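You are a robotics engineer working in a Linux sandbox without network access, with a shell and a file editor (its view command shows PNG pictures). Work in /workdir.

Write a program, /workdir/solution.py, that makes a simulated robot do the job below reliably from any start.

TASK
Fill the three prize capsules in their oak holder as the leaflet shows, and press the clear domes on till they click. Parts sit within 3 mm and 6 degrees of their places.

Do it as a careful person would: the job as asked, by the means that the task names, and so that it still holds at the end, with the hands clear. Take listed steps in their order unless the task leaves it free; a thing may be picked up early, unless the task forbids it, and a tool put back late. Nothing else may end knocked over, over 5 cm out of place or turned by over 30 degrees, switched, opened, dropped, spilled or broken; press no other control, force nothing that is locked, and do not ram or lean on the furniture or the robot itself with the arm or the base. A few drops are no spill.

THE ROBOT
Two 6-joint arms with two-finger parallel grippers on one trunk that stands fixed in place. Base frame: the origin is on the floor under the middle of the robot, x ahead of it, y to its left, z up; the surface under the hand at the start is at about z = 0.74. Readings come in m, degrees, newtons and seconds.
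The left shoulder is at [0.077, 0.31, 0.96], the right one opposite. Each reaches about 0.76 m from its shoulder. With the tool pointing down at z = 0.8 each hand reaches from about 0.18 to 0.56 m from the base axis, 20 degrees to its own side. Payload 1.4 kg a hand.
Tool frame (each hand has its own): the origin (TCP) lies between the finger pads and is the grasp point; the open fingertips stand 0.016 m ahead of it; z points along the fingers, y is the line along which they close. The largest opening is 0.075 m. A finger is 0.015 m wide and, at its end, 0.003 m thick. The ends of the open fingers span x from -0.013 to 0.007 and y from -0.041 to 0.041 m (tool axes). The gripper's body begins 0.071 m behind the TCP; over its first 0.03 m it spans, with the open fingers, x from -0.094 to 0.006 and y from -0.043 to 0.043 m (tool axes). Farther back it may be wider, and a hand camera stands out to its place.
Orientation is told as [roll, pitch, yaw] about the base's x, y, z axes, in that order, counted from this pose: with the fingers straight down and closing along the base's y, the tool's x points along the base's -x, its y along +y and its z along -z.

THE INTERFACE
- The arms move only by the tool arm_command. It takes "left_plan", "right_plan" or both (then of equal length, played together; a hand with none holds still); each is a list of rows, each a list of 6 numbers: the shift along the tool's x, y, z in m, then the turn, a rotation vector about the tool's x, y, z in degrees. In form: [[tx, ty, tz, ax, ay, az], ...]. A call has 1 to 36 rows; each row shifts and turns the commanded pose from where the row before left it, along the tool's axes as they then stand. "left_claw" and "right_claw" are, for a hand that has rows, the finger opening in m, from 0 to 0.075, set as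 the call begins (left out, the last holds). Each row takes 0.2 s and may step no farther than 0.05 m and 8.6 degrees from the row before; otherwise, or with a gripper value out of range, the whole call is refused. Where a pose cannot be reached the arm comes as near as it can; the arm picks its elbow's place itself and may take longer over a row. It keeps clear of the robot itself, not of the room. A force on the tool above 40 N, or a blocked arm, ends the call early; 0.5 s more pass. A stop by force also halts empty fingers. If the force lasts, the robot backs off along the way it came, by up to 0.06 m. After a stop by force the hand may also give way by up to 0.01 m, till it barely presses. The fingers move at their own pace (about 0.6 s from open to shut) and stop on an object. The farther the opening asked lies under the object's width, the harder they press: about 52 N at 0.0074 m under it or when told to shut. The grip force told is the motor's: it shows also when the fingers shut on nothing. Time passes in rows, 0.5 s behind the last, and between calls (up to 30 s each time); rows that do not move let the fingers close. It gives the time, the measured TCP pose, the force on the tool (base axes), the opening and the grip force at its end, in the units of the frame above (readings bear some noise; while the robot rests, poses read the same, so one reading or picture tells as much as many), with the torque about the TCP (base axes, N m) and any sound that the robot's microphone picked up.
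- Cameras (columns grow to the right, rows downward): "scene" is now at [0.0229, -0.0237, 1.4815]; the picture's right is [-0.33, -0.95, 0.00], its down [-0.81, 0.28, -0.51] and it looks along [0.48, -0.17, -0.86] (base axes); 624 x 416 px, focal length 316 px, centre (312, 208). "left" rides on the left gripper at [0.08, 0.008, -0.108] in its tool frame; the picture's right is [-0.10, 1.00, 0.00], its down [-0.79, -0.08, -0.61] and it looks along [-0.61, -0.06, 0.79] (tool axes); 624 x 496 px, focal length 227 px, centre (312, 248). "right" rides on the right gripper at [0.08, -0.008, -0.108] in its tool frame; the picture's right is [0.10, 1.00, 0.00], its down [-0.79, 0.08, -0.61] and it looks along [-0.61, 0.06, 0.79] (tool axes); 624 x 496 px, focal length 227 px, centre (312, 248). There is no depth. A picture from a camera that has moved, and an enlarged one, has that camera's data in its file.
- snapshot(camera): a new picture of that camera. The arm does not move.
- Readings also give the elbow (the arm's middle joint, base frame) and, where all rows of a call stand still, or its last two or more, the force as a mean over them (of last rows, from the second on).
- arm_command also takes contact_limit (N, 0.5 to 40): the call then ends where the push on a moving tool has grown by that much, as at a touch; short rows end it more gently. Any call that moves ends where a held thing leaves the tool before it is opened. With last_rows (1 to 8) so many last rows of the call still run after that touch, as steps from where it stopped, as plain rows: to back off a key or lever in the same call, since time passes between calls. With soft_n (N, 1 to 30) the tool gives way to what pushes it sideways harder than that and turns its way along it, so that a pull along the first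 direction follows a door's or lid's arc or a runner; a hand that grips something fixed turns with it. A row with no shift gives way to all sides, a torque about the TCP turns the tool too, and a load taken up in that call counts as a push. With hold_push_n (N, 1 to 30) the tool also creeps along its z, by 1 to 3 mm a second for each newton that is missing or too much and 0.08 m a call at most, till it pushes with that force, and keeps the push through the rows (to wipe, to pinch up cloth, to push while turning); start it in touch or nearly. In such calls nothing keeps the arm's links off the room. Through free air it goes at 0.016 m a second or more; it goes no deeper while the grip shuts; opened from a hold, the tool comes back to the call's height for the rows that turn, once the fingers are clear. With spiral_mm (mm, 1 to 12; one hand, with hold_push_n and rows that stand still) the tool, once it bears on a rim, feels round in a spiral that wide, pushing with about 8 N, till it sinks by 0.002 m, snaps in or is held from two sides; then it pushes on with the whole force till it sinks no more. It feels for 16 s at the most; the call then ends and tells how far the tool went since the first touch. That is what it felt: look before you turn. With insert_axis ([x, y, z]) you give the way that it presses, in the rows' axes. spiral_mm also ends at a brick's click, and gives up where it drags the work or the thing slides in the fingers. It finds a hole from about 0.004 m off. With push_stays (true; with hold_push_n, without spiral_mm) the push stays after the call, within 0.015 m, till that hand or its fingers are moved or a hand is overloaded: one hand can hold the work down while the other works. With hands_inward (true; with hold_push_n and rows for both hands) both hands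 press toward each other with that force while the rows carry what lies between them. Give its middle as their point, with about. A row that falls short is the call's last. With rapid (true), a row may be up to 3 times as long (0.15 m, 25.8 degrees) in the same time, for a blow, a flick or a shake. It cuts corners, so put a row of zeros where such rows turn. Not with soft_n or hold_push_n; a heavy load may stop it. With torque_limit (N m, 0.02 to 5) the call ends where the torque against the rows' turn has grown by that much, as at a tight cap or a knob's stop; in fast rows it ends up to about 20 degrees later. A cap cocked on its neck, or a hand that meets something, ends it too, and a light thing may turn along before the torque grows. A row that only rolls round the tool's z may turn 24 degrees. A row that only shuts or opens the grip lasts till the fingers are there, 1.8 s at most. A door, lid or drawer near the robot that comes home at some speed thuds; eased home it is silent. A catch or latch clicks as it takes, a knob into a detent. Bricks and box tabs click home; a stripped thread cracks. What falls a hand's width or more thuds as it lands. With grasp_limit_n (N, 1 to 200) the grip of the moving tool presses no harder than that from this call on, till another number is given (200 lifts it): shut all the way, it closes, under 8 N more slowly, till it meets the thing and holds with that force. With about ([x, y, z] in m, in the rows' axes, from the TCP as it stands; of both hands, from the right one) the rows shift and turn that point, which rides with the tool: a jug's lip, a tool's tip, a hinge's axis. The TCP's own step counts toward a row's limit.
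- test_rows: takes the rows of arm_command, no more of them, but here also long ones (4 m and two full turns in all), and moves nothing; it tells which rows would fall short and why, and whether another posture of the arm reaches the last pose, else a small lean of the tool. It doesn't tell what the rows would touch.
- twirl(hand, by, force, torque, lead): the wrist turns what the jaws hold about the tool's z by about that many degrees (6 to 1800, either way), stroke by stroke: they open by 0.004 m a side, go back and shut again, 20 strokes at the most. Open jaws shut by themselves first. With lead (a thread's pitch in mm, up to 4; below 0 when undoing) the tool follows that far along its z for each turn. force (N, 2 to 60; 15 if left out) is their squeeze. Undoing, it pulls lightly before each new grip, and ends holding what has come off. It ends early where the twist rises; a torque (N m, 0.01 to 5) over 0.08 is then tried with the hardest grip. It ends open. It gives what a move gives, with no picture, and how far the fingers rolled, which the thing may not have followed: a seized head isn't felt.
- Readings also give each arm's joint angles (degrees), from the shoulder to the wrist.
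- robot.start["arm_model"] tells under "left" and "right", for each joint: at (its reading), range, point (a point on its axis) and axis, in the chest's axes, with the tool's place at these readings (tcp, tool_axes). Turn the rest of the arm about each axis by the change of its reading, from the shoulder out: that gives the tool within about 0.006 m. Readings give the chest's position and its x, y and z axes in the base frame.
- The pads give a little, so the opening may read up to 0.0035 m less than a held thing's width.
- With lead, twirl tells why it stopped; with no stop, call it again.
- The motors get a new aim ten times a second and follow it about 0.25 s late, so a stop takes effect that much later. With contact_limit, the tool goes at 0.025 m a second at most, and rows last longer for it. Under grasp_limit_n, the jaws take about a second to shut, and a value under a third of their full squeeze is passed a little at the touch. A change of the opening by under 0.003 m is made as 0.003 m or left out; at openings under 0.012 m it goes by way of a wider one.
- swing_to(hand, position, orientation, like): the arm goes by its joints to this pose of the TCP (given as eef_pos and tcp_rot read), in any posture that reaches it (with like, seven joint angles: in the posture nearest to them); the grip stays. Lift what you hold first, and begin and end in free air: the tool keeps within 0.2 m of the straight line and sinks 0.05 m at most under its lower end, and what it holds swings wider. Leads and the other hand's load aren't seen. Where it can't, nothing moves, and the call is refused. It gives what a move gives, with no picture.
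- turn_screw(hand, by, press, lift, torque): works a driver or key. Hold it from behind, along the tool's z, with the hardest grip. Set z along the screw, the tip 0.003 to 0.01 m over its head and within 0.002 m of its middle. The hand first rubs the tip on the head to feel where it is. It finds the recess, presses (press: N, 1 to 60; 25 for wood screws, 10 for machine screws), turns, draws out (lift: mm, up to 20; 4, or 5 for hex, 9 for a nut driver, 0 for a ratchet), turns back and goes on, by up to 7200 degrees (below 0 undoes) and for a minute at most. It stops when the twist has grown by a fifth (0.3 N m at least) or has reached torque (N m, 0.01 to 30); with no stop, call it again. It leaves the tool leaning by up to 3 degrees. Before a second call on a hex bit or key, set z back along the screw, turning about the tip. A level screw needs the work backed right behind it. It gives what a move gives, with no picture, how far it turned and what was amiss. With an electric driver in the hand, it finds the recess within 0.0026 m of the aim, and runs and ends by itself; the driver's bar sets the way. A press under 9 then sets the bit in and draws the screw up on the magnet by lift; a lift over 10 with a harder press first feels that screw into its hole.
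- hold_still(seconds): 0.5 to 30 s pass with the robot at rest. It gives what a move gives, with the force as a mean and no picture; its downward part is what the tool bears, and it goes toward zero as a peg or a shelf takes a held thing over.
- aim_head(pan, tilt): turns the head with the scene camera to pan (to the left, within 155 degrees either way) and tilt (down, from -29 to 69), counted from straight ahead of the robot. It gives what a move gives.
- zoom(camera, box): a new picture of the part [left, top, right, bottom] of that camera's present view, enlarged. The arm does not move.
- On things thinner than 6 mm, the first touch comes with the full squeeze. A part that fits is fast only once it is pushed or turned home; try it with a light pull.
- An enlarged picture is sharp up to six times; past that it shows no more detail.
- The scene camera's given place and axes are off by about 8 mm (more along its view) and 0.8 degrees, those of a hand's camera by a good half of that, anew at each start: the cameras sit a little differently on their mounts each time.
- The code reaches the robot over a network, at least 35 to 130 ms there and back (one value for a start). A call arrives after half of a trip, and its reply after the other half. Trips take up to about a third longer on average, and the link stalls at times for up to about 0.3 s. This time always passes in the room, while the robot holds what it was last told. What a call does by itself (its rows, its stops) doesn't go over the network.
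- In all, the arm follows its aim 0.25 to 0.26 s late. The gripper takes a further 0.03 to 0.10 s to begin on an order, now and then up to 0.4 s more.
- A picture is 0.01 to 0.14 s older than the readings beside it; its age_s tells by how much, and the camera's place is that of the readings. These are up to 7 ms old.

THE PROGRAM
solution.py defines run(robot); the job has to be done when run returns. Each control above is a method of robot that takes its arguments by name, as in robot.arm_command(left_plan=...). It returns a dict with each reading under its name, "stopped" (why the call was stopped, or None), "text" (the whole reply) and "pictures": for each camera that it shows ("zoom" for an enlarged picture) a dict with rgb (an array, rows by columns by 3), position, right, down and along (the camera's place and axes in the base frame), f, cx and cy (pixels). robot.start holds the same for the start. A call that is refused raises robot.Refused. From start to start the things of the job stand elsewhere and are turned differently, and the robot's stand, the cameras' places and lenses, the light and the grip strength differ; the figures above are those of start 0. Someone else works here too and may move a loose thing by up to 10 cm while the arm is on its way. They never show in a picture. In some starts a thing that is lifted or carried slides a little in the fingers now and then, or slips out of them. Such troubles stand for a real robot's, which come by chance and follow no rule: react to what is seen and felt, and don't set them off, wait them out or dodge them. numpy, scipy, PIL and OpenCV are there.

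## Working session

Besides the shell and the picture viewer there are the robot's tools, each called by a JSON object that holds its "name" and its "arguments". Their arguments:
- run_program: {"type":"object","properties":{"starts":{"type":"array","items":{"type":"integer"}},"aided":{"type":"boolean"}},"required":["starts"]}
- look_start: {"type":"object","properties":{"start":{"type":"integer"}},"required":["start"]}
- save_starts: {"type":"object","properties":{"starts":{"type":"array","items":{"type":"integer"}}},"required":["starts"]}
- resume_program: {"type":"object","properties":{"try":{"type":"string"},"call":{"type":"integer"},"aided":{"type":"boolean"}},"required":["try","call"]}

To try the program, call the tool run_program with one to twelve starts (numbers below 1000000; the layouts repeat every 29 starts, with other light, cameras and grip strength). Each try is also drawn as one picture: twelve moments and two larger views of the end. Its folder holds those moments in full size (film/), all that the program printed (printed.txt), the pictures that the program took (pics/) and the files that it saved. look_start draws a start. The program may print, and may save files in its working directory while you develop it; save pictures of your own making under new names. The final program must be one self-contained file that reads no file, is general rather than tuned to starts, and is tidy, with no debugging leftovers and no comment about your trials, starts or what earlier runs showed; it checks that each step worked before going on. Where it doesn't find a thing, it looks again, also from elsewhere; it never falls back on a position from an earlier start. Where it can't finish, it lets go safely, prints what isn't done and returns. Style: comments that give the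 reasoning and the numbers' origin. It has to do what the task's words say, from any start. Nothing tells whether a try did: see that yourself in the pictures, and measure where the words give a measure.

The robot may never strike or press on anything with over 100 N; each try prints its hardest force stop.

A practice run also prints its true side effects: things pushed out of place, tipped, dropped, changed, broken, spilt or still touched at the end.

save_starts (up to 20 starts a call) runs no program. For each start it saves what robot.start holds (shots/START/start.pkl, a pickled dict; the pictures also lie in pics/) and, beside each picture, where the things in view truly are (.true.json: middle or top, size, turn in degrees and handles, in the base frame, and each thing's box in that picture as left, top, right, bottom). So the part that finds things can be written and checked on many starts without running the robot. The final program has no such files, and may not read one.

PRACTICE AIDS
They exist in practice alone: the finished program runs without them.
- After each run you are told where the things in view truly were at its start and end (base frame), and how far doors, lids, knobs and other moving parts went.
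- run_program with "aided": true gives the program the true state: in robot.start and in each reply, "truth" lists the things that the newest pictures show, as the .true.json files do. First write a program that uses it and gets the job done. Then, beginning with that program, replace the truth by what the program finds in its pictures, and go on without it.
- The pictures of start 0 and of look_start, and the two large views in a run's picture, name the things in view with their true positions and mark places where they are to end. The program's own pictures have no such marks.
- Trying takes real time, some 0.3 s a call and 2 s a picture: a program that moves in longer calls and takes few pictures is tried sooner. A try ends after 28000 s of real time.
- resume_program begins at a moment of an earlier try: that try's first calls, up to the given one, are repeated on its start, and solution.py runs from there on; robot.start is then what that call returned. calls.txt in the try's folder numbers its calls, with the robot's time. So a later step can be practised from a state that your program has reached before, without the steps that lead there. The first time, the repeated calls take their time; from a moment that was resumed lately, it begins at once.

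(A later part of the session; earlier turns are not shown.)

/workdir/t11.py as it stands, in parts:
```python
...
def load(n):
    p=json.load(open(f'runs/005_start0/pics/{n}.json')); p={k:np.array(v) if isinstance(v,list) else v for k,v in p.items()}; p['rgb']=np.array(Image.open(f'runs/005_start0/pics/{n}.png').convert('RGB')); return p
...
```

View /workdir/tmp/m.png

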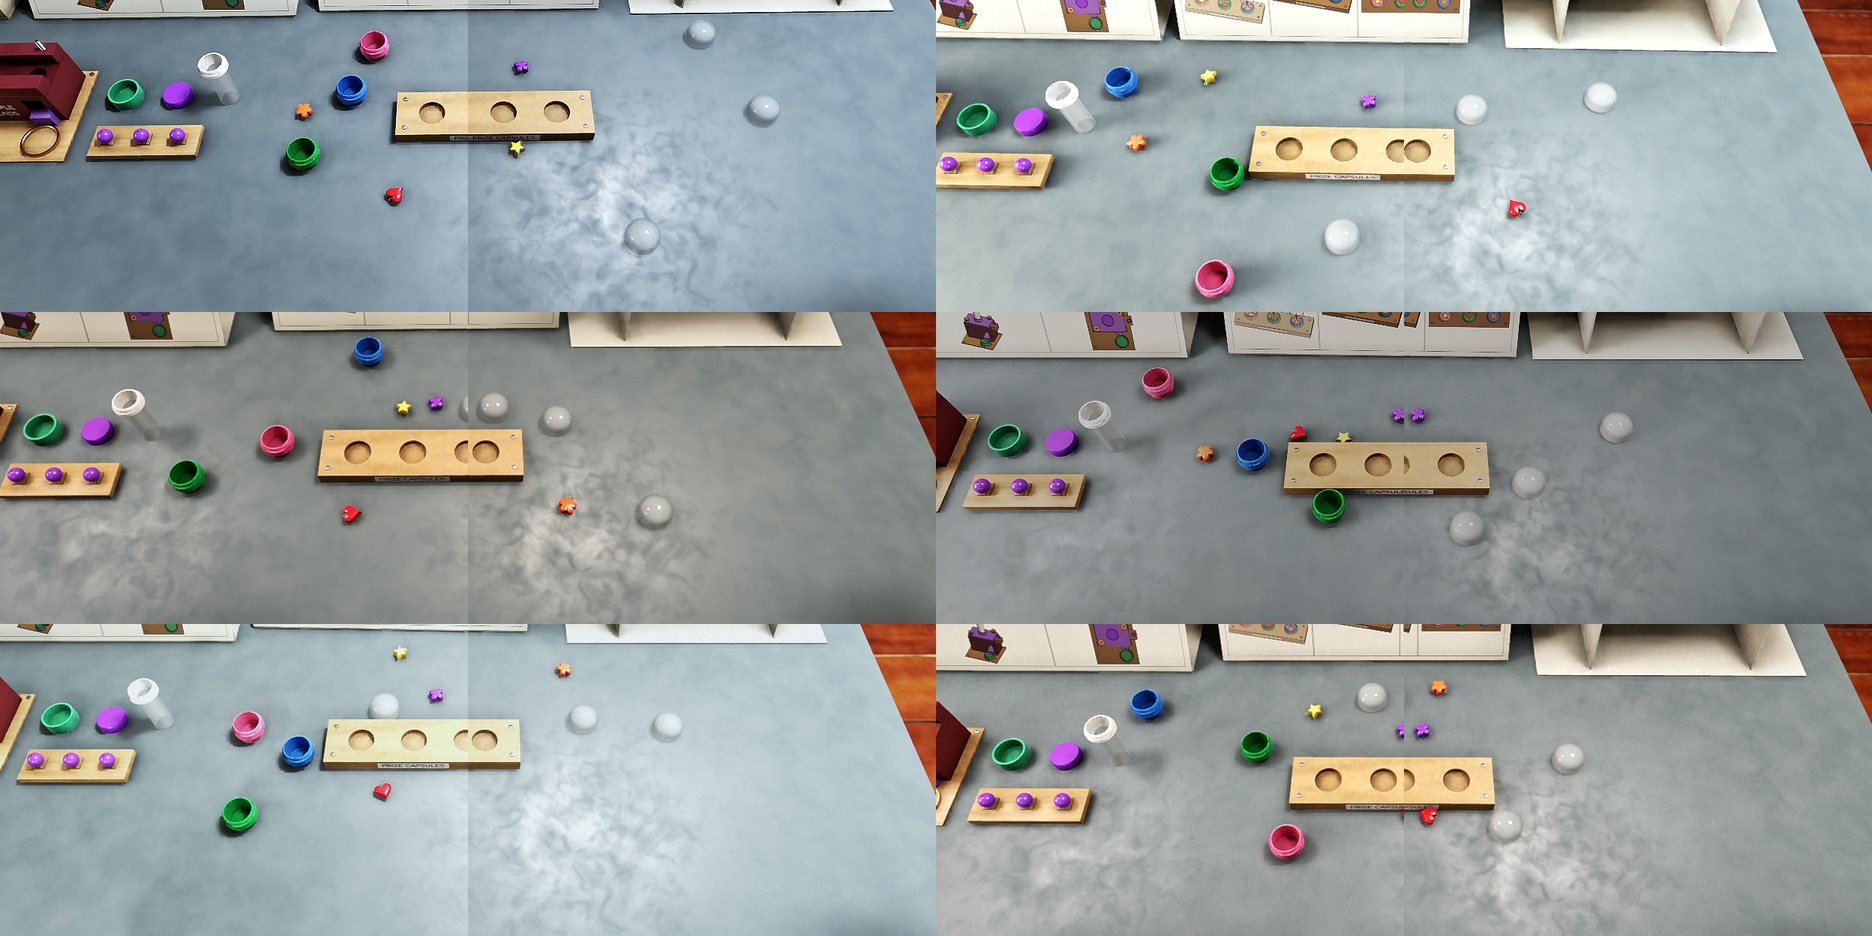

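```bash
cd /workdir; mkdir -p src; cat > src/a_base.py <<'E'
"""Fill three prize capsules in their oak holder and click the domes on.

The head camera maps the table, with the holder as its yardstick. The arms' readings are
degrees off, so each arm is calibrated by looking at the holder, and every grasp and every
fit is aimed with the hand camera, which sees part, fingers and holder in one picture.
Lengths are in m and angles in radians unless a name or comment says otherwise.
"""
import numpy as np
import cv2
from scipy import ndimage
from scipy.optimize import least_squares
from scipy.spatial.transform import Rotation

MM = 0.001
DEG = np.pi / 180
UP = np.array([0.0, 0.0, 1.0])
TABLE = 0.74  # height of the table top, from the task

# The leaflet, from left to right as one faces the holder's label: cup colour and its charm.
# It shows each charm in the middle of its cup, with the loop pointing away from the label.
LEAFLET = (("pink", "star"), ("green", "heart"), ("blue", "flower"))

# Sizes of the holder and the parts, measured in enlarged pictures.
HOLDER_HALF = (36 * MM, 124 * MM)
HOLDER_HEIGHT = 17 * MM
HOLE_PITCH, HOLE_RADIUS, HOLE_DEPTH = 74 * MM, 18.2 * MM, 10 * MM
CAPSULE_RADIUS, HALF_HEIGHT = 22 * MM, 28 * MM  # cup and dome alike
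CUP_SHOULDER, CUP_FLOOR, CUP_MOUTH = 22 * MM, 2 * MM, 17.7 * MM
CHARM_HEIGHT = 12 * MM


class Trouble(Exception):
    """A step didn't work; the job looks at the table again and retries."""


# ---------------------------------------------------------------- poses (4 x 4 matrices)

def turn(vector):
    """Rotation matrix of a rotation vector."""
    return cv2.Rodrigues(np.asarray(vector, float))[0]


def turn_of(matrix):
    return Rotation.from_matrix(matrix).as_rotvec()


def pose(position=(0, 0, 0), rotation=np.eye(3)):
    result = np.eye(4)
    result[:3, :3], result[:3, 3] = rotation, position
    return result


def inverse(t):
    return pose(-t[:3, :3].T @ t[:3, 3], t[:3, :3].T)


def apply(t, points):
    return np.asarray(points) @ t[:3, :3].T + t[:3, 3]


def nudged(t, step):
    """The pose shifted by step[:3] and turned about its own origin by step[3:] (world axes)."""
    return pose(t[:3, 3] + step[:3], turn(step[3:]) @ t[:3, :3])


def shifted(t, shift):
    return pose(t[:3, 3] + shift, t[:3, :3])


def gap(start, end):
    """The step that nudges one pose into another."""
    return np.r_[end[:3, 3] - start[:3, 3], turn_of(end[:3, :3] @ start[:3, :3].T)]


def upright(position, yaw=0.0):
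    return pose(position, turn(UP * yaw))


def yaw_of(t):
    return np.arctan2(t[1, 0], t[0, 0])


def tilt_of(t):
    return np.arccos(np.clip(t[2, 2], -1, 1))


def wrap(angle):
    return (angle + np.pi) % (2 * np.pi) - np.pi


def apart(a, b):
    """Horizontal distance of two poses."""
    return np.linalg.norm(a[:2, 3] - b[:2, 3])


def spread(across, height, tilt, yaw):
    """Standard deviations of a pose, from mm and degrees."""
    return np.array([across * MM, across * MM, height * MM, tilt * DEG, tilt * DEG, yaw * DEG])


E
cat > src/b_shapes.py <<'E'
# ---------------------------------------------------------------- shapes

class Shape:
    """A thing as convex pieces (for its outline) and closed edges that show from above.

    The origin lies in the middle of its foot. hue is in degrees, after white balance.
    """

    def __init__(self, name, pieces, creases=(), hue=None, hue_range=0, chroma=0):
        self.name, self.pieces, self.creases = name, pieces, creases
        self.hue, self.hue_range, self.chroma = hue, hue_range, chroma
        self.points = np.vstack(pieces)
        self.height = self.points[:, 2].max()
        self.radius = np.hypot(self.points[:, 0], self.points[:, 1]).max()


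def ring(radius, z, y=0.0, count=48):
    angle = np.linspace(0, 2 * np.pi, count, endpoint=False)
    return np.c_[radius * np.cos(angle), y + radius * np.sin(angle), np.full(count, z)]


def lathe(*profile):
    """A convex round piece from (radius, height) pairs in mm."""
    return np.vstack([ring(r * MM, z * MM) for r, z in profile])


def holder_shape():
    top = np.array([[x * HOLDER_HALF[0], y * HOLDER_HALF[1], HOLDER_HEIGHT]
                    for x, y in ((-1, -1), (1, -1), (1, 1), (-1, 1))])
    holes = [ring(HOLE_RADIUS, HOLDER_HEIGHT, k * HOLE_PITCH) for k in (1, 0, -1)]
    return Shape("holder", [np.vstack([top, top * [1, 1, 0]])], [top] + holes, 37, 20, 0.13)


def cup_shape(colour, hue):
    foot, band = lathe((18, 0), (18, 12.5)), lathe((22, 12.5), (22, 22))
    spigot = lathe((19.7, 22), (19.7, 26.5), (18.5, 28))
    return Shape(colour + " cup", [foot, band, spigot], [ring(CUP_MOUTH, HALF_HEIGHT)],
                 hue, 22, 0.22)


def dome_shape():
    """A short tube under a flattened half ball."""
    cap = [(22 * np.cos(a), 12 + 16 * np.sin(a)) for a in np.linspace(0, 88 * DEG, 12)]
    return Shape("dome", [lathe((22, 0), *cap)])


def charm_shape(name, sectors, loop, hue, hue_range):
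    """A puffy charm: its outline (convex sectors, mm, loop toward +x) shrinks to both faces."""
    layers = ((0, 0.78), (3, 0.96), (6, 1.0), (9, 0.96), (12, 0.78))
    pieces = [np.vstack([np.c_[sector * scale, np.full(len(sector), z)] for z, scale in layers]) * MM
              for sector in sectors]
    shape = Shape(name, pieces, (), hue, hue_range, 0.3)
    shape.loop = np.array([loop, 0, 6]) * MM
    return shape


def five_fold(angles, radii):
    """Five like sectors from one given in polar form (degrees, mm)."""
    return [np.vstack([[0, 0], np.c_[radii * np.cos(a), radii * np.sin(a)]])
            for a in ((np.array(angles) + 72 * k) * DEG for k in range(5))]


def heart_sectors(width=0.72, length=0.72, middle=1.8):
    t = np.linspace(0, np.pi, 25)
    x = (13 * np.cos(t) - 5 * np.cos(2 * t) - 2 * np.cos(3 * t) - np.cos(4 * t)) * length + middle
    half = np.c_[x, 16 * np.sin(t) ** 3 * width]
    return [np.vstack([[0, 0], part * [1, side]]) for side in (1, -1)
            for part in (half[:18], half[17:21], half[20:])]


PETAL = np.linspace(-36, 36, 9)
HOLDER = holder_shape()
DOME = dome_shape()
CUPS = {"pink": cup_shape("pink", 340), "green": cup_shape("green", 130),
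        "blue": cup_shape("blue", 217)}
CHARMS = {
    "star": charm_shape("star", five_fold([-36, 0, 36], np.array([5.6, 12, 5.6])), 13, 52, 12),
    "heart": charm_shape("heart", heart_sectors(), 10, 358, 9),
    "flower": charm_shape("flower", five_fold(PETAL, 7.5 + 4.5 * np.cos(2.5 * PETAL * DEG)), 13, 18, 10),
}


def finger(side, opening):
    """A finger in tool axes, as seen from the side: a wedge whose +x edge is straight.

    Each row is a cut: z, the slanting edge's x and the thickness, in mm.
    """
    cuts = ((16.5, -5, 3), (-10, -30, 8), (-37, -56, 18), (-50, -92, 24), (-71, -92, 24))
    corners = [np.array([[x, side * (opening / MM / 2 + y), z] for x in (6, far) for y in (0, thick)])
               for z, far, thick in cuts]
    return [np.vstack(pair) * MM for pair in zip(corners, corners[1:])]


def hand_pieces(opening):
    """What hides things from the hand camera: both fingers and the gripper's body."""
    body = np.array([[x, y, z] for x in (6, -94) for y in (-50, 50) for z in (-62, -90)]) * MM
    return finger(1, opening) + finger(-1, opening) + [body]


E
cat > src/c_vision.py <<'E'
# ---------------------------------------------------------------- pictures

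def given_camera(picture):
    axes = np.c_[picture["right"], picture["down"], picture["along"]]
    return pose(picture["position"], Rotation.from_matrix(axes).as_matrix())


class View:
    """A picture with the best known pose of its camera; gains take out its colour cast."""

    def __init__(self, picture, camera, gains=(1, 1, 1)):
        self.rgb = picture["rgb"].astype(np.float32) * np.float32(gains)
        self.focal, self.centre = picture["f"], np.array([picture["cx"], picture["cy"]])
        self.size = np.array(self.rgb.shape[1::-1])
        self.camera = camera
        smooth = cv2.GaussianBlur(self.rgb, (0, 0), 0.8)
        self.tone = np.sqrt(smooth + 8)  # the root lets edges in shadow count as well
        red, green, blue = cv2.split(smooth)
        a, b = red - (green + blue) / 2, (green - blue) * 0.866
        self.hue = np.degrees(np.arctan2(b, a))  # glare adds white, which leaves the hue alone
        self.chroma = np.hypot(a, b) / (smooth.max(2) + 20)

    def local(self, points):
        return (np.asarray(points) - self.camera[:3, 3]) @ self.camera[:3, :3]

    def project(self, points):
        local = self.local(points)
        return self.centre + self.focal * local[..., :2] / np.maximum(local[..., 2:], 5 * MM)

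    def rays(self, pixels):
        flat = (np.asarray(pixels, float) - self.centre) / self.focal
        return np.concatenate([flat, np.ones_like(flat[..., :1])], -1) @ self.camera[:3, :3].T

    def on_level(self, pixels, z):
        rays, eye = self.rays(pixels), self.camera[:3, 3]
        return eye + rays * (z - eye[2]) / rays[..., 2:]

    def scale(self, point):
        """Pixels per metre at that point."""
        return self.focal / self.local(point)[2]

    def shows(self, pixels, margin=2):
        return np.all((pixels > margin) & (pixels < self.size - margin), -1)

    def likeness(self, shape):
        """From 0 to 1 for each pixel: how well it has that thing's colour."""
        off = np.abs((self.hue - shape.hue + 180) % 360 - 180) / shape.hue_range
        return np.clip(2.5 - 2 * off, 0, 1) * np.clip(self.chroma / shape.chroma * 1.5 - 1, 0, 1)

    def outlines(self, pieces):
        return [hull_of(self.project(piece)) for piece in pieces]


def sample(image, pixels):
    """Image values at an array (rows, columns, 2) of pixel places; a pixel's middle is at .5."""
    return cv2.remap(image, (pixels - 0.5).astype(np.float32), None, cv2.INTER_LINEAR,
                     borderMode=cv2.BORDER_REPLICATE)


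def hull_order(pixels):
    return cv2.convexHull(pixels.astype(np.float32), returnPoints=False)[:, 0]


def hull_of(pixels):
    return pixels[hull_order(pixels)]


def outward(polygon):
    along = np.roll(polygon, -1, 0) - polygon
    length = np.linalg.norm(along, axis=1) + 1e-9
    return np.c_[along[:, 1], -along[:, 0]] / length[:, None], length


def outside(polygon, pixels):
    """How far pixels lie outside a convex polygon (below 0 inside)."""
    normals = outward(polygon)[0]
    return (pixels @ normals.T - (polygon * normals).sum(1)).max(-1)


def placed(shape, where):
    return [apply(where, piece) for piece in shape.pieces]


def visible_edges(view, shape, where, blockers=(), count=240):
    """Points on the edges that the thing shows: (own place, normal in the picture, is outline).

    blockers are convex pieces in the world; they hide whatever lies behind their front.
    """
    pixels = [view.project(piece) for piece in placed(shape, where)]
    orders = [hull_order(p) for p in pixels]
    hulls = [p[order] for p, order in zip(pixels, orders)]
    loops = [piece[order] for piece, order in zip(shape.pieces, orders)] + list(shape.creases)
    whole = np.clip(np.vstack(hulls), 0, view.size)
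    spacing = max(outward(hull_of(whole))[1].sum() / count, 1.0)
    points, normals, outline = [], [], []
    for i, loop in enumerate(loops):
        normal, length = outward(view.project(apply(where, loop)))
        ends = np.cumsum(length)
        run = np.arange(spacing / 2, ends[-1], max(spacing, ends[-1] / (4 * count)))
        side = np.searchsorted(ends, run)
        share = 1 - (ends[side] - run) / length[side]
        at = loop[side] + share[:, None] * (np.roll(loop, -1, 0)[side] - loop[side])
        seen = view.project(apply(where, at))
        keep = view.shows(seen)
        for j, hull in enumerate(hulls):
            if i < len(hulls) and j != i:
                keep &= outside(hull, seen) > 0.3
        if i >= len(hulls):  # where a crease runs along the outline, it counts once
            keep &= np.min([outside(hull, seen) for hull in hulls], 0) < -1.5
        points.append(at[keep])
        normals.append(normal[side][keep])
        outline.append(np.full(keep.sum(), i < len(hulls)))
    points, normals, outline = np.vstack(points), np.vstack(normals), np.concatenate(outline)
    keep = ~hidden(view, apply(where, points), blockers)
    return points[keep], normals[keep], outline[keep]


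def hidden(view, points, blockers, margin=0.8 * MM):
    seen, depth = view.project(points), view.local(points)[:, 2]
    result = np.zeros(len(points), bool)
    for piece in blockers:
        front = view.local(piece)[:, 2].min()
        if front > 10 * MM:
            near = outside(hull_of(view.project(piece)), seen) < 1.5 + margin * view.focal / depth
            result |= near & (depth > front)
    return result


def slopes(image, pixels, normals, reach):
    """The image's slope along each normal: (offsets, slopes by point, offset and channel)."""
    step = 0.5 if reach < 6 else 1.0
    offsets = np.arange(-np.ceil(reach) - 2 * step, np.ceil(reach) + 2.1 * step, step)
    values = sample(image, pixels[:, None] + normals[:, None] * offsets[None, :, None])
    values = values.reshape(len(pixels), len(offsets), -1)
    return offsets[1:-1], (values[:, 2:] - values[:, :-2]) / (2 * step)


def peaks(offsets, strength, reach):
    """The nearest strong peak of each row, to a fraction of a pixel: (offset, strength)."""
    middle = strength[:, 1:-1]
    is_peak = (middle >= strength[:, :-2]) & (middle >= strength[:, 2:])
    merit = is_peak * np.sqrt(np.maximum(middle, 0)) * np.exp(-0.5 * (offsets[1:-1] / reach) ** 2)
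    rows, best = np.arange(len(strength)), merit.argmax(1) + 1
    before, top, after = (strength[rows, best + k] for k in (-1, 0, 1))
    fine = np.clip((before - after) / np.minimum(2 * (before - 2 * top + after), -1e-9), -0.5, 0.5)
    return offsets[best] + fine * (offsets[1] - offsets[0]), top * (merit.max(1) > 0)


class Fit:
    """Where a thing was found. support: share of its visible edges that the picture has too."""

    def __init__(self, where, support=0.0, count=0, information=np.zeros((6, 6))):
        self.where, self.support, self.count, self.information = where, support, count, information


def fit(view, shape, guess, sigma, reach, blockers=(), start=None):
    """Move a thing's model till its edges lie on the picture's.

    guess and sigma are what is known beforehand; edges are sought up to reach (m) away.
    While the reach is long only the thing's own colour counts, so other edges don't lure it.
    """
    where = guess if start is None else start
    scale = view.scale(where[:3, 3])
    last = max(2.0, 0.5 * MM * scale)
    reach = max(reach * scale, last)
    reaches = np.r_[np.geomspace(reach, last, 2 + int(3 * np.log(reach / last))), last, last]
    colour = None if shape.hue is None else cv2.GaussianBlur(view.likeness(shape), (0, 0), 1.0)
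    for reach in reaches:
        points, normals, outline = visible_edges(view, shape, where, blockers)
        if len(points) < 15:
            return Fit(where)
        pixels = view.project(apply(where, points))
        if colour is not None and reach > 1.6 * last:
            offsets, slope = slopes(colour, pixels, normals, reach)
            offset, strength = peaks(offsets, -slope[..., 0], reach)
            found = (strength > 0.06) & outline
        else:
            offsets, slope = slopes(view.tone, pixels, normals, reach)
            offset, strength = peaks(offsets, np.linalg.norm(slope, axis=2), reach)
            found = strength > 0.12
        targets = pixels + normals * offset[:, None]
        for _ in range(4):
            world = apply(where, points)
            local = view.local(world)
            miss = ((targets - view.project(world)) * normals).sum(1)
            pull = np.c_[normals, -(normals * local[:, :2]).sum(1) / local[:, 2]]
            pull = (pull * view.focal / local[:, 2:]) @ view.camera[:3, :3].T
            jacobian = np.c_[pull, np.cross(world - where[:3, 3], pull)]
            # Neighbouring points err alike, so each is trusted only to half the reach.
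            weight = found / (1 + (miss / (0.3 * reach)) ** 2) ** 2 / (0.5 * reach) ** 2
            information = jacobian.T @ (jacobian * weight[:, None])
            step = np.linalg.solve(information + np.diag(sigma ** -2.0),
                                   jacobian.T @ (weight * miss) + gap(where, guess) / sigma ** 2)
            where = nudged(where, step)
    return Fit(where, np.mean(found & (np.abs(miss) < 0.45 * last)), len(points), information)


E
cat > dev/util.py <<'E'
import sys,glob,pickle,json,time
from PIL import Image
for _f in sorted(glob.glob('/workdir/src/[a-z]_*.py')): exec(compile(open(_f).read(),_f,'exec'))
np.set_printoptions(linewidth=200,suppress=True,precision=2)
def overlay(view,items,k=1,crop=None):
    im=cv2.resize(np.clip(255*(view.rgb/255)**.75,0,255).astype(np.uint8),None,fx=k,fy=k,interpolation=cv2.INTER_CUBIC)
    for it in items:
        shape,where=it[:2]; pts,_,_=visible_edges(view,shape,where,it[2] if len(it)>2 else (),count=70)
        P=apply(where,pts)
        if hasattr(shape,'loop'): P=np.vstack([P,apply(where,shape.loop+ring(2*MM,0,0,8))])
        for u in view.project(P): cv2.circle(im,(int((u[0]*k-.5)*16),int((u[1]*k-.5)*16)),14,(0,255,255) if len(it)<4 else it[3],-1,cv2.LINE_AA,4)
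    if crop is not None:
        c=view.project(crop[0])*k; im=cv2.getRectSubPix(im,(crop[1],crop[1]),(float(c[0]),float(c[1])))
    return im
def sheet(ims,cols,name='/workdir/tmp/m.png',labels=None):
    h=max(i.shape[0] for i in ims);w=max(i.shape[1] for i in ims); W=np.zeros((h*((len(ims)+cols-1)//cols),w*cols,3),np.uint8)
    for i,m in enumerate(ims):
        m=m.copy()
        if labels: cv2.putText(m,str(labels[i]),(3,13),0,.45,(255,255,0),1,cv2.LINE_AA)
        W[h*(i//cols):h*(i//cols)+m.shape[0],w*(i%cols):w*(i%cols)+m.shape[1]]=m
    Image.fromarray(W).save(name)
def grey_gains(rgb):
    m=np.median(rgb.reshape(-1,3),0); return m.mean()/m
E
cat > t13.py <<'E'
exec(open('dev/util.py').read())
L=pickle.load(open('runs/007_start28/log.pkl','rb'))[:-1]
ims=[];lab=[];out=[]
for t,r,p,z in L:
    sh=CHARMS[t['name'].split()[1]]; v=View(z,given_camera(z),grey_gains(L[6][3]['rgb']))
    lk=v.likeness(sh); n,lb,st,ce=cv2.connectedComponentsWithStats((lk>.5).astype(np.uint8)); i=1+st[1:,4].argmax()
    c=v.on_level(ce[i]+.5,TABLE+.006); g=upright([c[0],c[1],TABLE],(t['yaw']+90)*DEG)
    t0=time.time(); f=fit(v,sh,g,spread(20,15,3,8),.004)
    print(sh.name,round(f.support,2),f.count,gap(g,f.where)/[MM,MM,MM,DEG,DEG,DEG],np.median(v.hue[lb==i]).round(),round(time.time()-t0,2))
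    ims.append(overlay(v,[(sh,f.where)],1,(f.where[:3,3]+[0,0,.006],370))); out.append((sh.name,z,f.where))
sheet(ims,5); pickle.dump(out,open('tmp/charmfits.pkl','wb'))
E
python3 t13.py
```

```text
star 0.64 274 [ 1.3   0.14  4.65  4.03 -2.14 -2.46] 55.0 0.04
star 0.78 261 [-6.    1.52  6.98  2.14 -1.65 -1.64] 45.0 0.03
star 0.83 262 [-3.67 -4.62  6.43  1.65 -1.24 -2.46] 48.0 0.03
star 0.84 258 [-1.05  5.38  6.5   0.65 -2.21 -2.17] 49.0 0.03
star 0.74 250 [-7.34  1.74  3.98  3.51 -0.64 -0.69] 44.0 0.03
heart 0.81 228 [-5.84  1.98  8.11 -0.34  1.18 -6.34] -2.0 0.03
heart 0.77 242 [-3.65 -5.56  9.64 -0.03  2.95 -2.88] -2.0 0.03
heart 0.85 201 [-2.04  7.45  8.31  3.08  2.15 -3.9 ] -3.0 0.04
heart 0.77 233 [-7.19  2.5   4.81 -0.61  2.14 -5.74] -1.0 0.04
flower 0.8 249 [-7.48 -0.72  7.75  0.94  2.51 13.85] 13.0 0.03
flower 0.74 250 [-3.47 -5.17  7.48  0.08  1.22 15.55] 17.0 0.03
flower 0.8 247 [-3.    4.57  6.17  3.58  1.03 13.01] 19.0 0.03
flower 0.84 246 [-10.5   -1.49   4.52   0.86   1.29  12.16] 13.0 0.04
```

View /workdir/tmp/m.png

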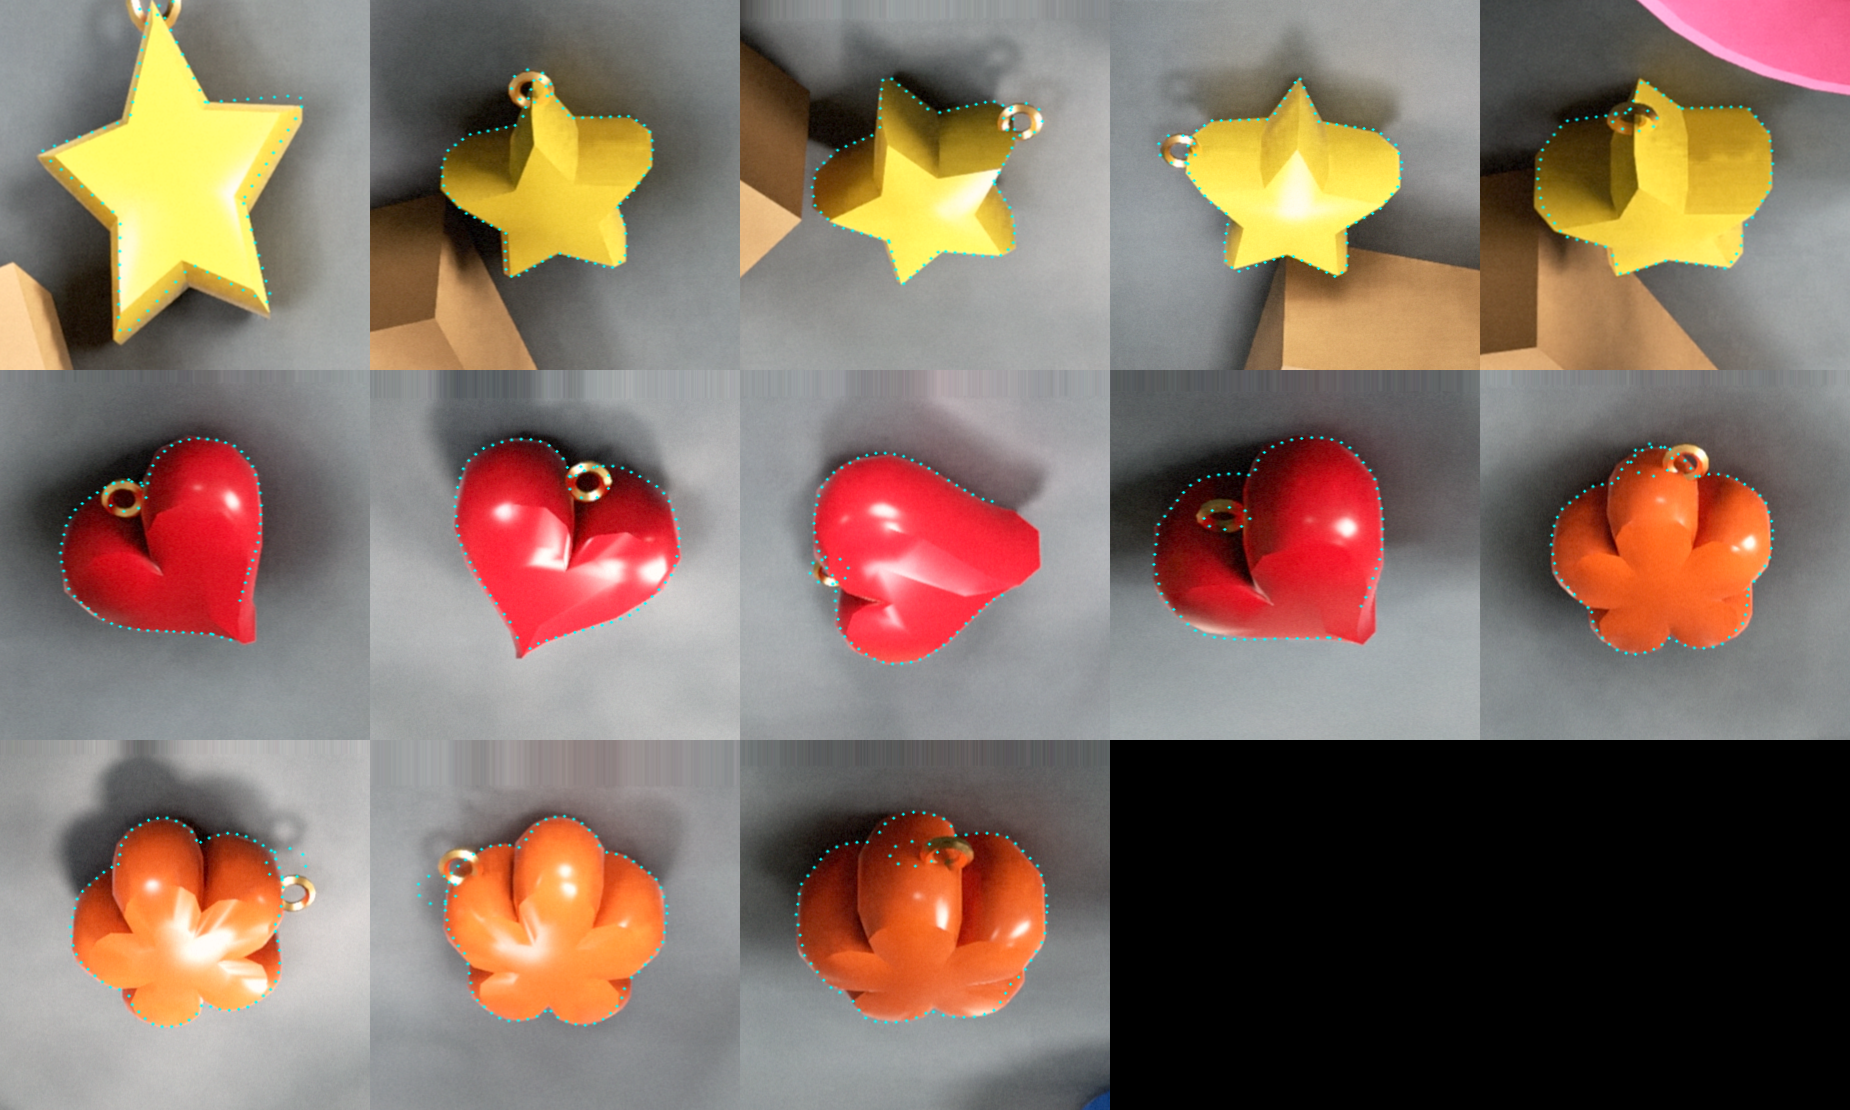

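```bash
cd /workdir && ls && ls src dev runs && wc -l src/* dev/* && cat src/a_base.py src/b_shapes.py
```

```text
dev
mont.py
pics
runs
shots
solution.py
src
start0
t1.py
t10.py
t11.py
t12.py
t13.py
t2.py
t3.py
t4.py
t5.py
t6.py
t7.py
t8.py
t9.py
tab.py
tmp
dev:
ex1.py
ex2.py
ex3.py
ex4.py
kin.py
mv.py
util.py
vis0.py

runs:
002_start1
004_start0
005_start0
006_start0
007_start28
008_start29
008_start30
008_start31
008_start32
008_start33
008_start34
008_start35
008_start36
008_start37
008_start38
008_start39
008_start40

src:
a_base.py
b_shapes.py
c_vision.py
  100 src/a_base.py
   99 src/b_shapes.py
  197 src/c_vision.py
   41 dev/ex1.py
   45 dev/ex2.py
   24 dev/ex3.py
   13 dev/ex4.py
   37 dev/kin.py
   10 dev/mv.py
   23 dev/util.py
   31 dev/vis0.py
  620 total
"""Fill three prize capsules in their oak holder and click the domes on.

The head camera maps the table, with the holder as its yardstick. The arms' readings are
degrees off, so each arm is calibrated by looking at the holder, and every grasp and every
fit is aimed with the hand camera, which sees part, fingers and holder in one picture.
Lengths are in m and angles in radians unless a name or comment says otherwise.
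"""
import numpy as np
import cv2
from scipy import ndimage
from scipy.optimize import least_squares
from scipy.spatial.transform import Rotation

MM = 0.001
DEG = np.pi / 180
UP = np.array([0.0, 0.0, 1.0])
TABLE = 0.74  # height of the table top, from the task

# The leaflet, from left to right as one faces the holder's label: cup colour and its charm.
# It shows each charm in the middle of its cup, with the loop pointing away from the label.
LEAFLET = (("pink", "star"), ("green", "heart"), ("blue", "flower"))

# Sizes of the holder and the parts, measured in enlarged pictures.
HOLDER_HALF = (36 * MM, 124 * MM)
HOLDER_HEIGHT = 17 * MM
HOLE_PITCH, HOLE_RADIUS, HOLE_DEPTH = 74 * MM, 18.2 * MM, 10 * MM
CAPSULE_RADIUS, HALF_HEIGHT = 22 * MM, 28 * MM  # cup and dome alike
CUP_SHOULDER, CUP_FLOOR, CUP_MOUTH = 22 * MM, 2 * MM, 17.7 * MM
CHARM_HEIGHT = 12 * MM


class Trouble(Exception):
    """A step didn't work; the job looks at the table again and retries."""


# ---------------------------------------------------------------- poses (4 x 4 matrices)

def turn(vector):
    """Rotation matrix of a rotation vector."""
    return cv2.Rodrigues(np.asarray(vector, float))[0]


def turn_of(matrix):
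    return Rotation.from_matrix(matrix).as_rotvec()


def pose(position=(0, 0, 0), rotation=np.eye(3)):
    result = np.eye(4)
    result[:3, :3], result[:3, 3] = rotation, position
    return result


def inverse(t):
    return pose(-t[:3, :3].T @ t[:3, 3], t[:3, :3].T)


def apply(t, points):
    return np.asarray(points) @ t[:3, :3].T + t[:3, 3]


def nudged(t, step):
    """The pose shifted by step[:3] and turned about its own origin by step[3:] (world axes)."""
    return pose(t[:3, 3] + step[:3], turn(step[3:]) @ t[:3, :3])


def shifted(t, shift):
    return pose(t[:3, 3] + shift, t[:3, :3])


def gap(start, end):
    """The step that nudges one pose into another."""
    return np.r_[end[:3, 3] - start[:3, 3], turn_of(end[:3, :3] @ start[:3, :3].T)]


def upright(position, yaw=0.0):
    return pose(position, turn(UP * yaw))


def yaw_of(t):
    return np.arctan2(t[1, 0], t[0, 0])


def tilt_of(t):
    return np.arccos(np.clip(t[2, 2], -1, 1))


def wrap(angle):
    return (angle + np.pi) % (2 * np.pi) - np.pi


def apart(a, b):
    """Horizontal distance of two poses."""
    return np.linalg.norm(a[:2, 3] - b[:2, 3])


def spread(across, height, tilt, yaw):
    """Standard deviations of a pose, from mm and degrees."""
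    return np.array([across * MM, across * MM, height * MM, tilt * DEG, tilt * DEG, yaw * DEG])


# ---------------------------------------------------------------- shapes

class Shape:
    """A thing as convex pieces (for its outline) and closed edges that show from above.

    The origin lies in the middle of its foot. hue is in degrees, after white balance.
    """

    def __init__(self, name, pieces, creases=(), hue=None, hue_range=0, chroma=0):
        self.name, self.pieces, self.creases = name, pieces, creases
        self.hue, self.hue_range, self.chroma = hue, hue_range, chroma
        self.points = np.vstack(pieces)
        self.height = self.points[:, 2].max()
        self.radius = np.hypot(self.points[:, 0], self.points[:, 1]).max()


def ring(radius, z, y=0.0, count=48):
    angle = np.linspace(0, 2 * np.pi, count, endpoint=False)
    return np.c_[radius * np.cos(angle), y + radius * np.sin(angle), np.full(count, z)]


def lathe(*profile):
    """A convex round piece from (radius, height) pairs in mm."""
    return np.vstack([ring(r * MM, z * MM) for r, z in profile])


def holder_shape():
    top = np.array([[x * HOLDER_HALF[0], y * HOLDER_HALF[1], HOLDER_HEIGHT]
                    for x, y in ((-1, -1), (1, -1), (1, 1), (-1, 1))])
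    holes = [ring(HOLE_RADIUS, HOLDER_HEIGHT, k * HOLE_PITCH) for k in (1, 0, -1)]
    return Shape("holder", [np.vstack([top, top * [1, 1, 0]])], [top] + holes, 37, 20, 0.13)


def cup_shape(colour, hue):
    foot, band = lathe((18, 0), (18, 12.5)), lathe((22, 12.5), (22, 22))
    spigot = lathe((19.7, 22), (19.7, 26.5), (18.5, 28))
    return Shape(colour + " cup", [foot, band, spigot], [ring(CUP_MOUTH, HALF_HEIGHT)],
                 hue, 22, 0.22)


def dome_shape():
    """A short tube under a flattened half ball."""
    cap = [(22 * np.cos(a), 12 + 16 * np.sin(a)) for a in np.linspace(0, 88 * DEG, 12)]
    return Shape("dome", [lathe((22, 0), *cap)])


def charm_shape(name, sectors, loop, hue, hue_range):
    """A puffy charm: its outline (convex sectors, mm, loop toward +x) shrinks to both faces."""
    layers = ((0, 0.78), (3, 0.96), (6, 1.0), (9, 0.96), (12, 0.78))
    pieces = [np.vstack([np.c_[sector * scale, np.full(len(sector), z)] for z, scale in layers]) * MM
              for sector in sectors]
    shape = Shape(name, pieces, (), hue, hue_range, 0.3)
    shape.loop = np.array([loop, 0, 6]) * MM
    return shape


def five_fold(angles, radii):
    """Five like sectors from one given in polar form (degrees, mm)."""
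    return [np.vstack([[0, 0], np.c_[radii * np.cos(a), radii * np.sin(a)]])
            for a in ((np.array(angles) + 72 * k) * DEG for k in range(5))]


def heart_sectors(width=0.72, length=0.72, middle=1.8):
    t = np.linspace(0, np.pi, 25)
    x = (13 * np.cos(t) - 5 * np.cos(2 * t) - 2 * np.cos(3 * t) - np.cos(4 * t)) * length + middle
    half = np.c_[x, 16 * np.sin(t) ** 3 * width]
    return [np.vstack([[0, 0], part * [1, side]]) for side in (1, -1)
            for part in (half[:18], half[17:21], half[20:])]


PETAL = np.linspace(-36, 36, 9)
HOLDER = holder_shape()
DOME = dome_shape()
CUPS = {"pink": cup_shape("pink", 340), "green": cup_shape("green", 130),
        "blue": cup_shape("blue", 217)}
CHARMS = {
    "star": charm_shape("star", five_fold([-36, 0, 36], np.array([5.6, 12, 5.6])), 13, 52, 12),
    "heart": charm_shape("heart", heart_sectors(), 10, 358, 9),
    "flower": charm_shape("flower", five_fold(PETAL, 7.5 + 4.5 * np.cos(2.5 * PETAL * DEG)), 13, 18, 10),
}


def finger(side, opening):
    """A finger in tool axes, as seen from the side: a wedge whose +x edge is straight.

    Each row is a cut: z, the slanting edge's x and the thickness, in mm.
    """
    cuts = ((16.5, -5, 3), (-10, -30, 8), (-37, -56, 18), (-50, -92, 24), (-71, -92, 24))
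    corners = [np.array([[x, side * (opening / MM / 2 + y), z] for x in (6, far) for y in (0, thick)])
               for z, far, thick in cuts]
    return [np.vstack(pair) * MM for pair in zip(corners, corners[1:])]


def hand_pieces(opening):
    """What hides things from the hand camera: both fingers and the gripper's body."""
    body = np.array([[x, y, z] for x in (6, -94) for y in (-50, 50) for z in (-62, -90)]) * MM
    return finger(1, opening) + finger(-1, opening) + [body]
```

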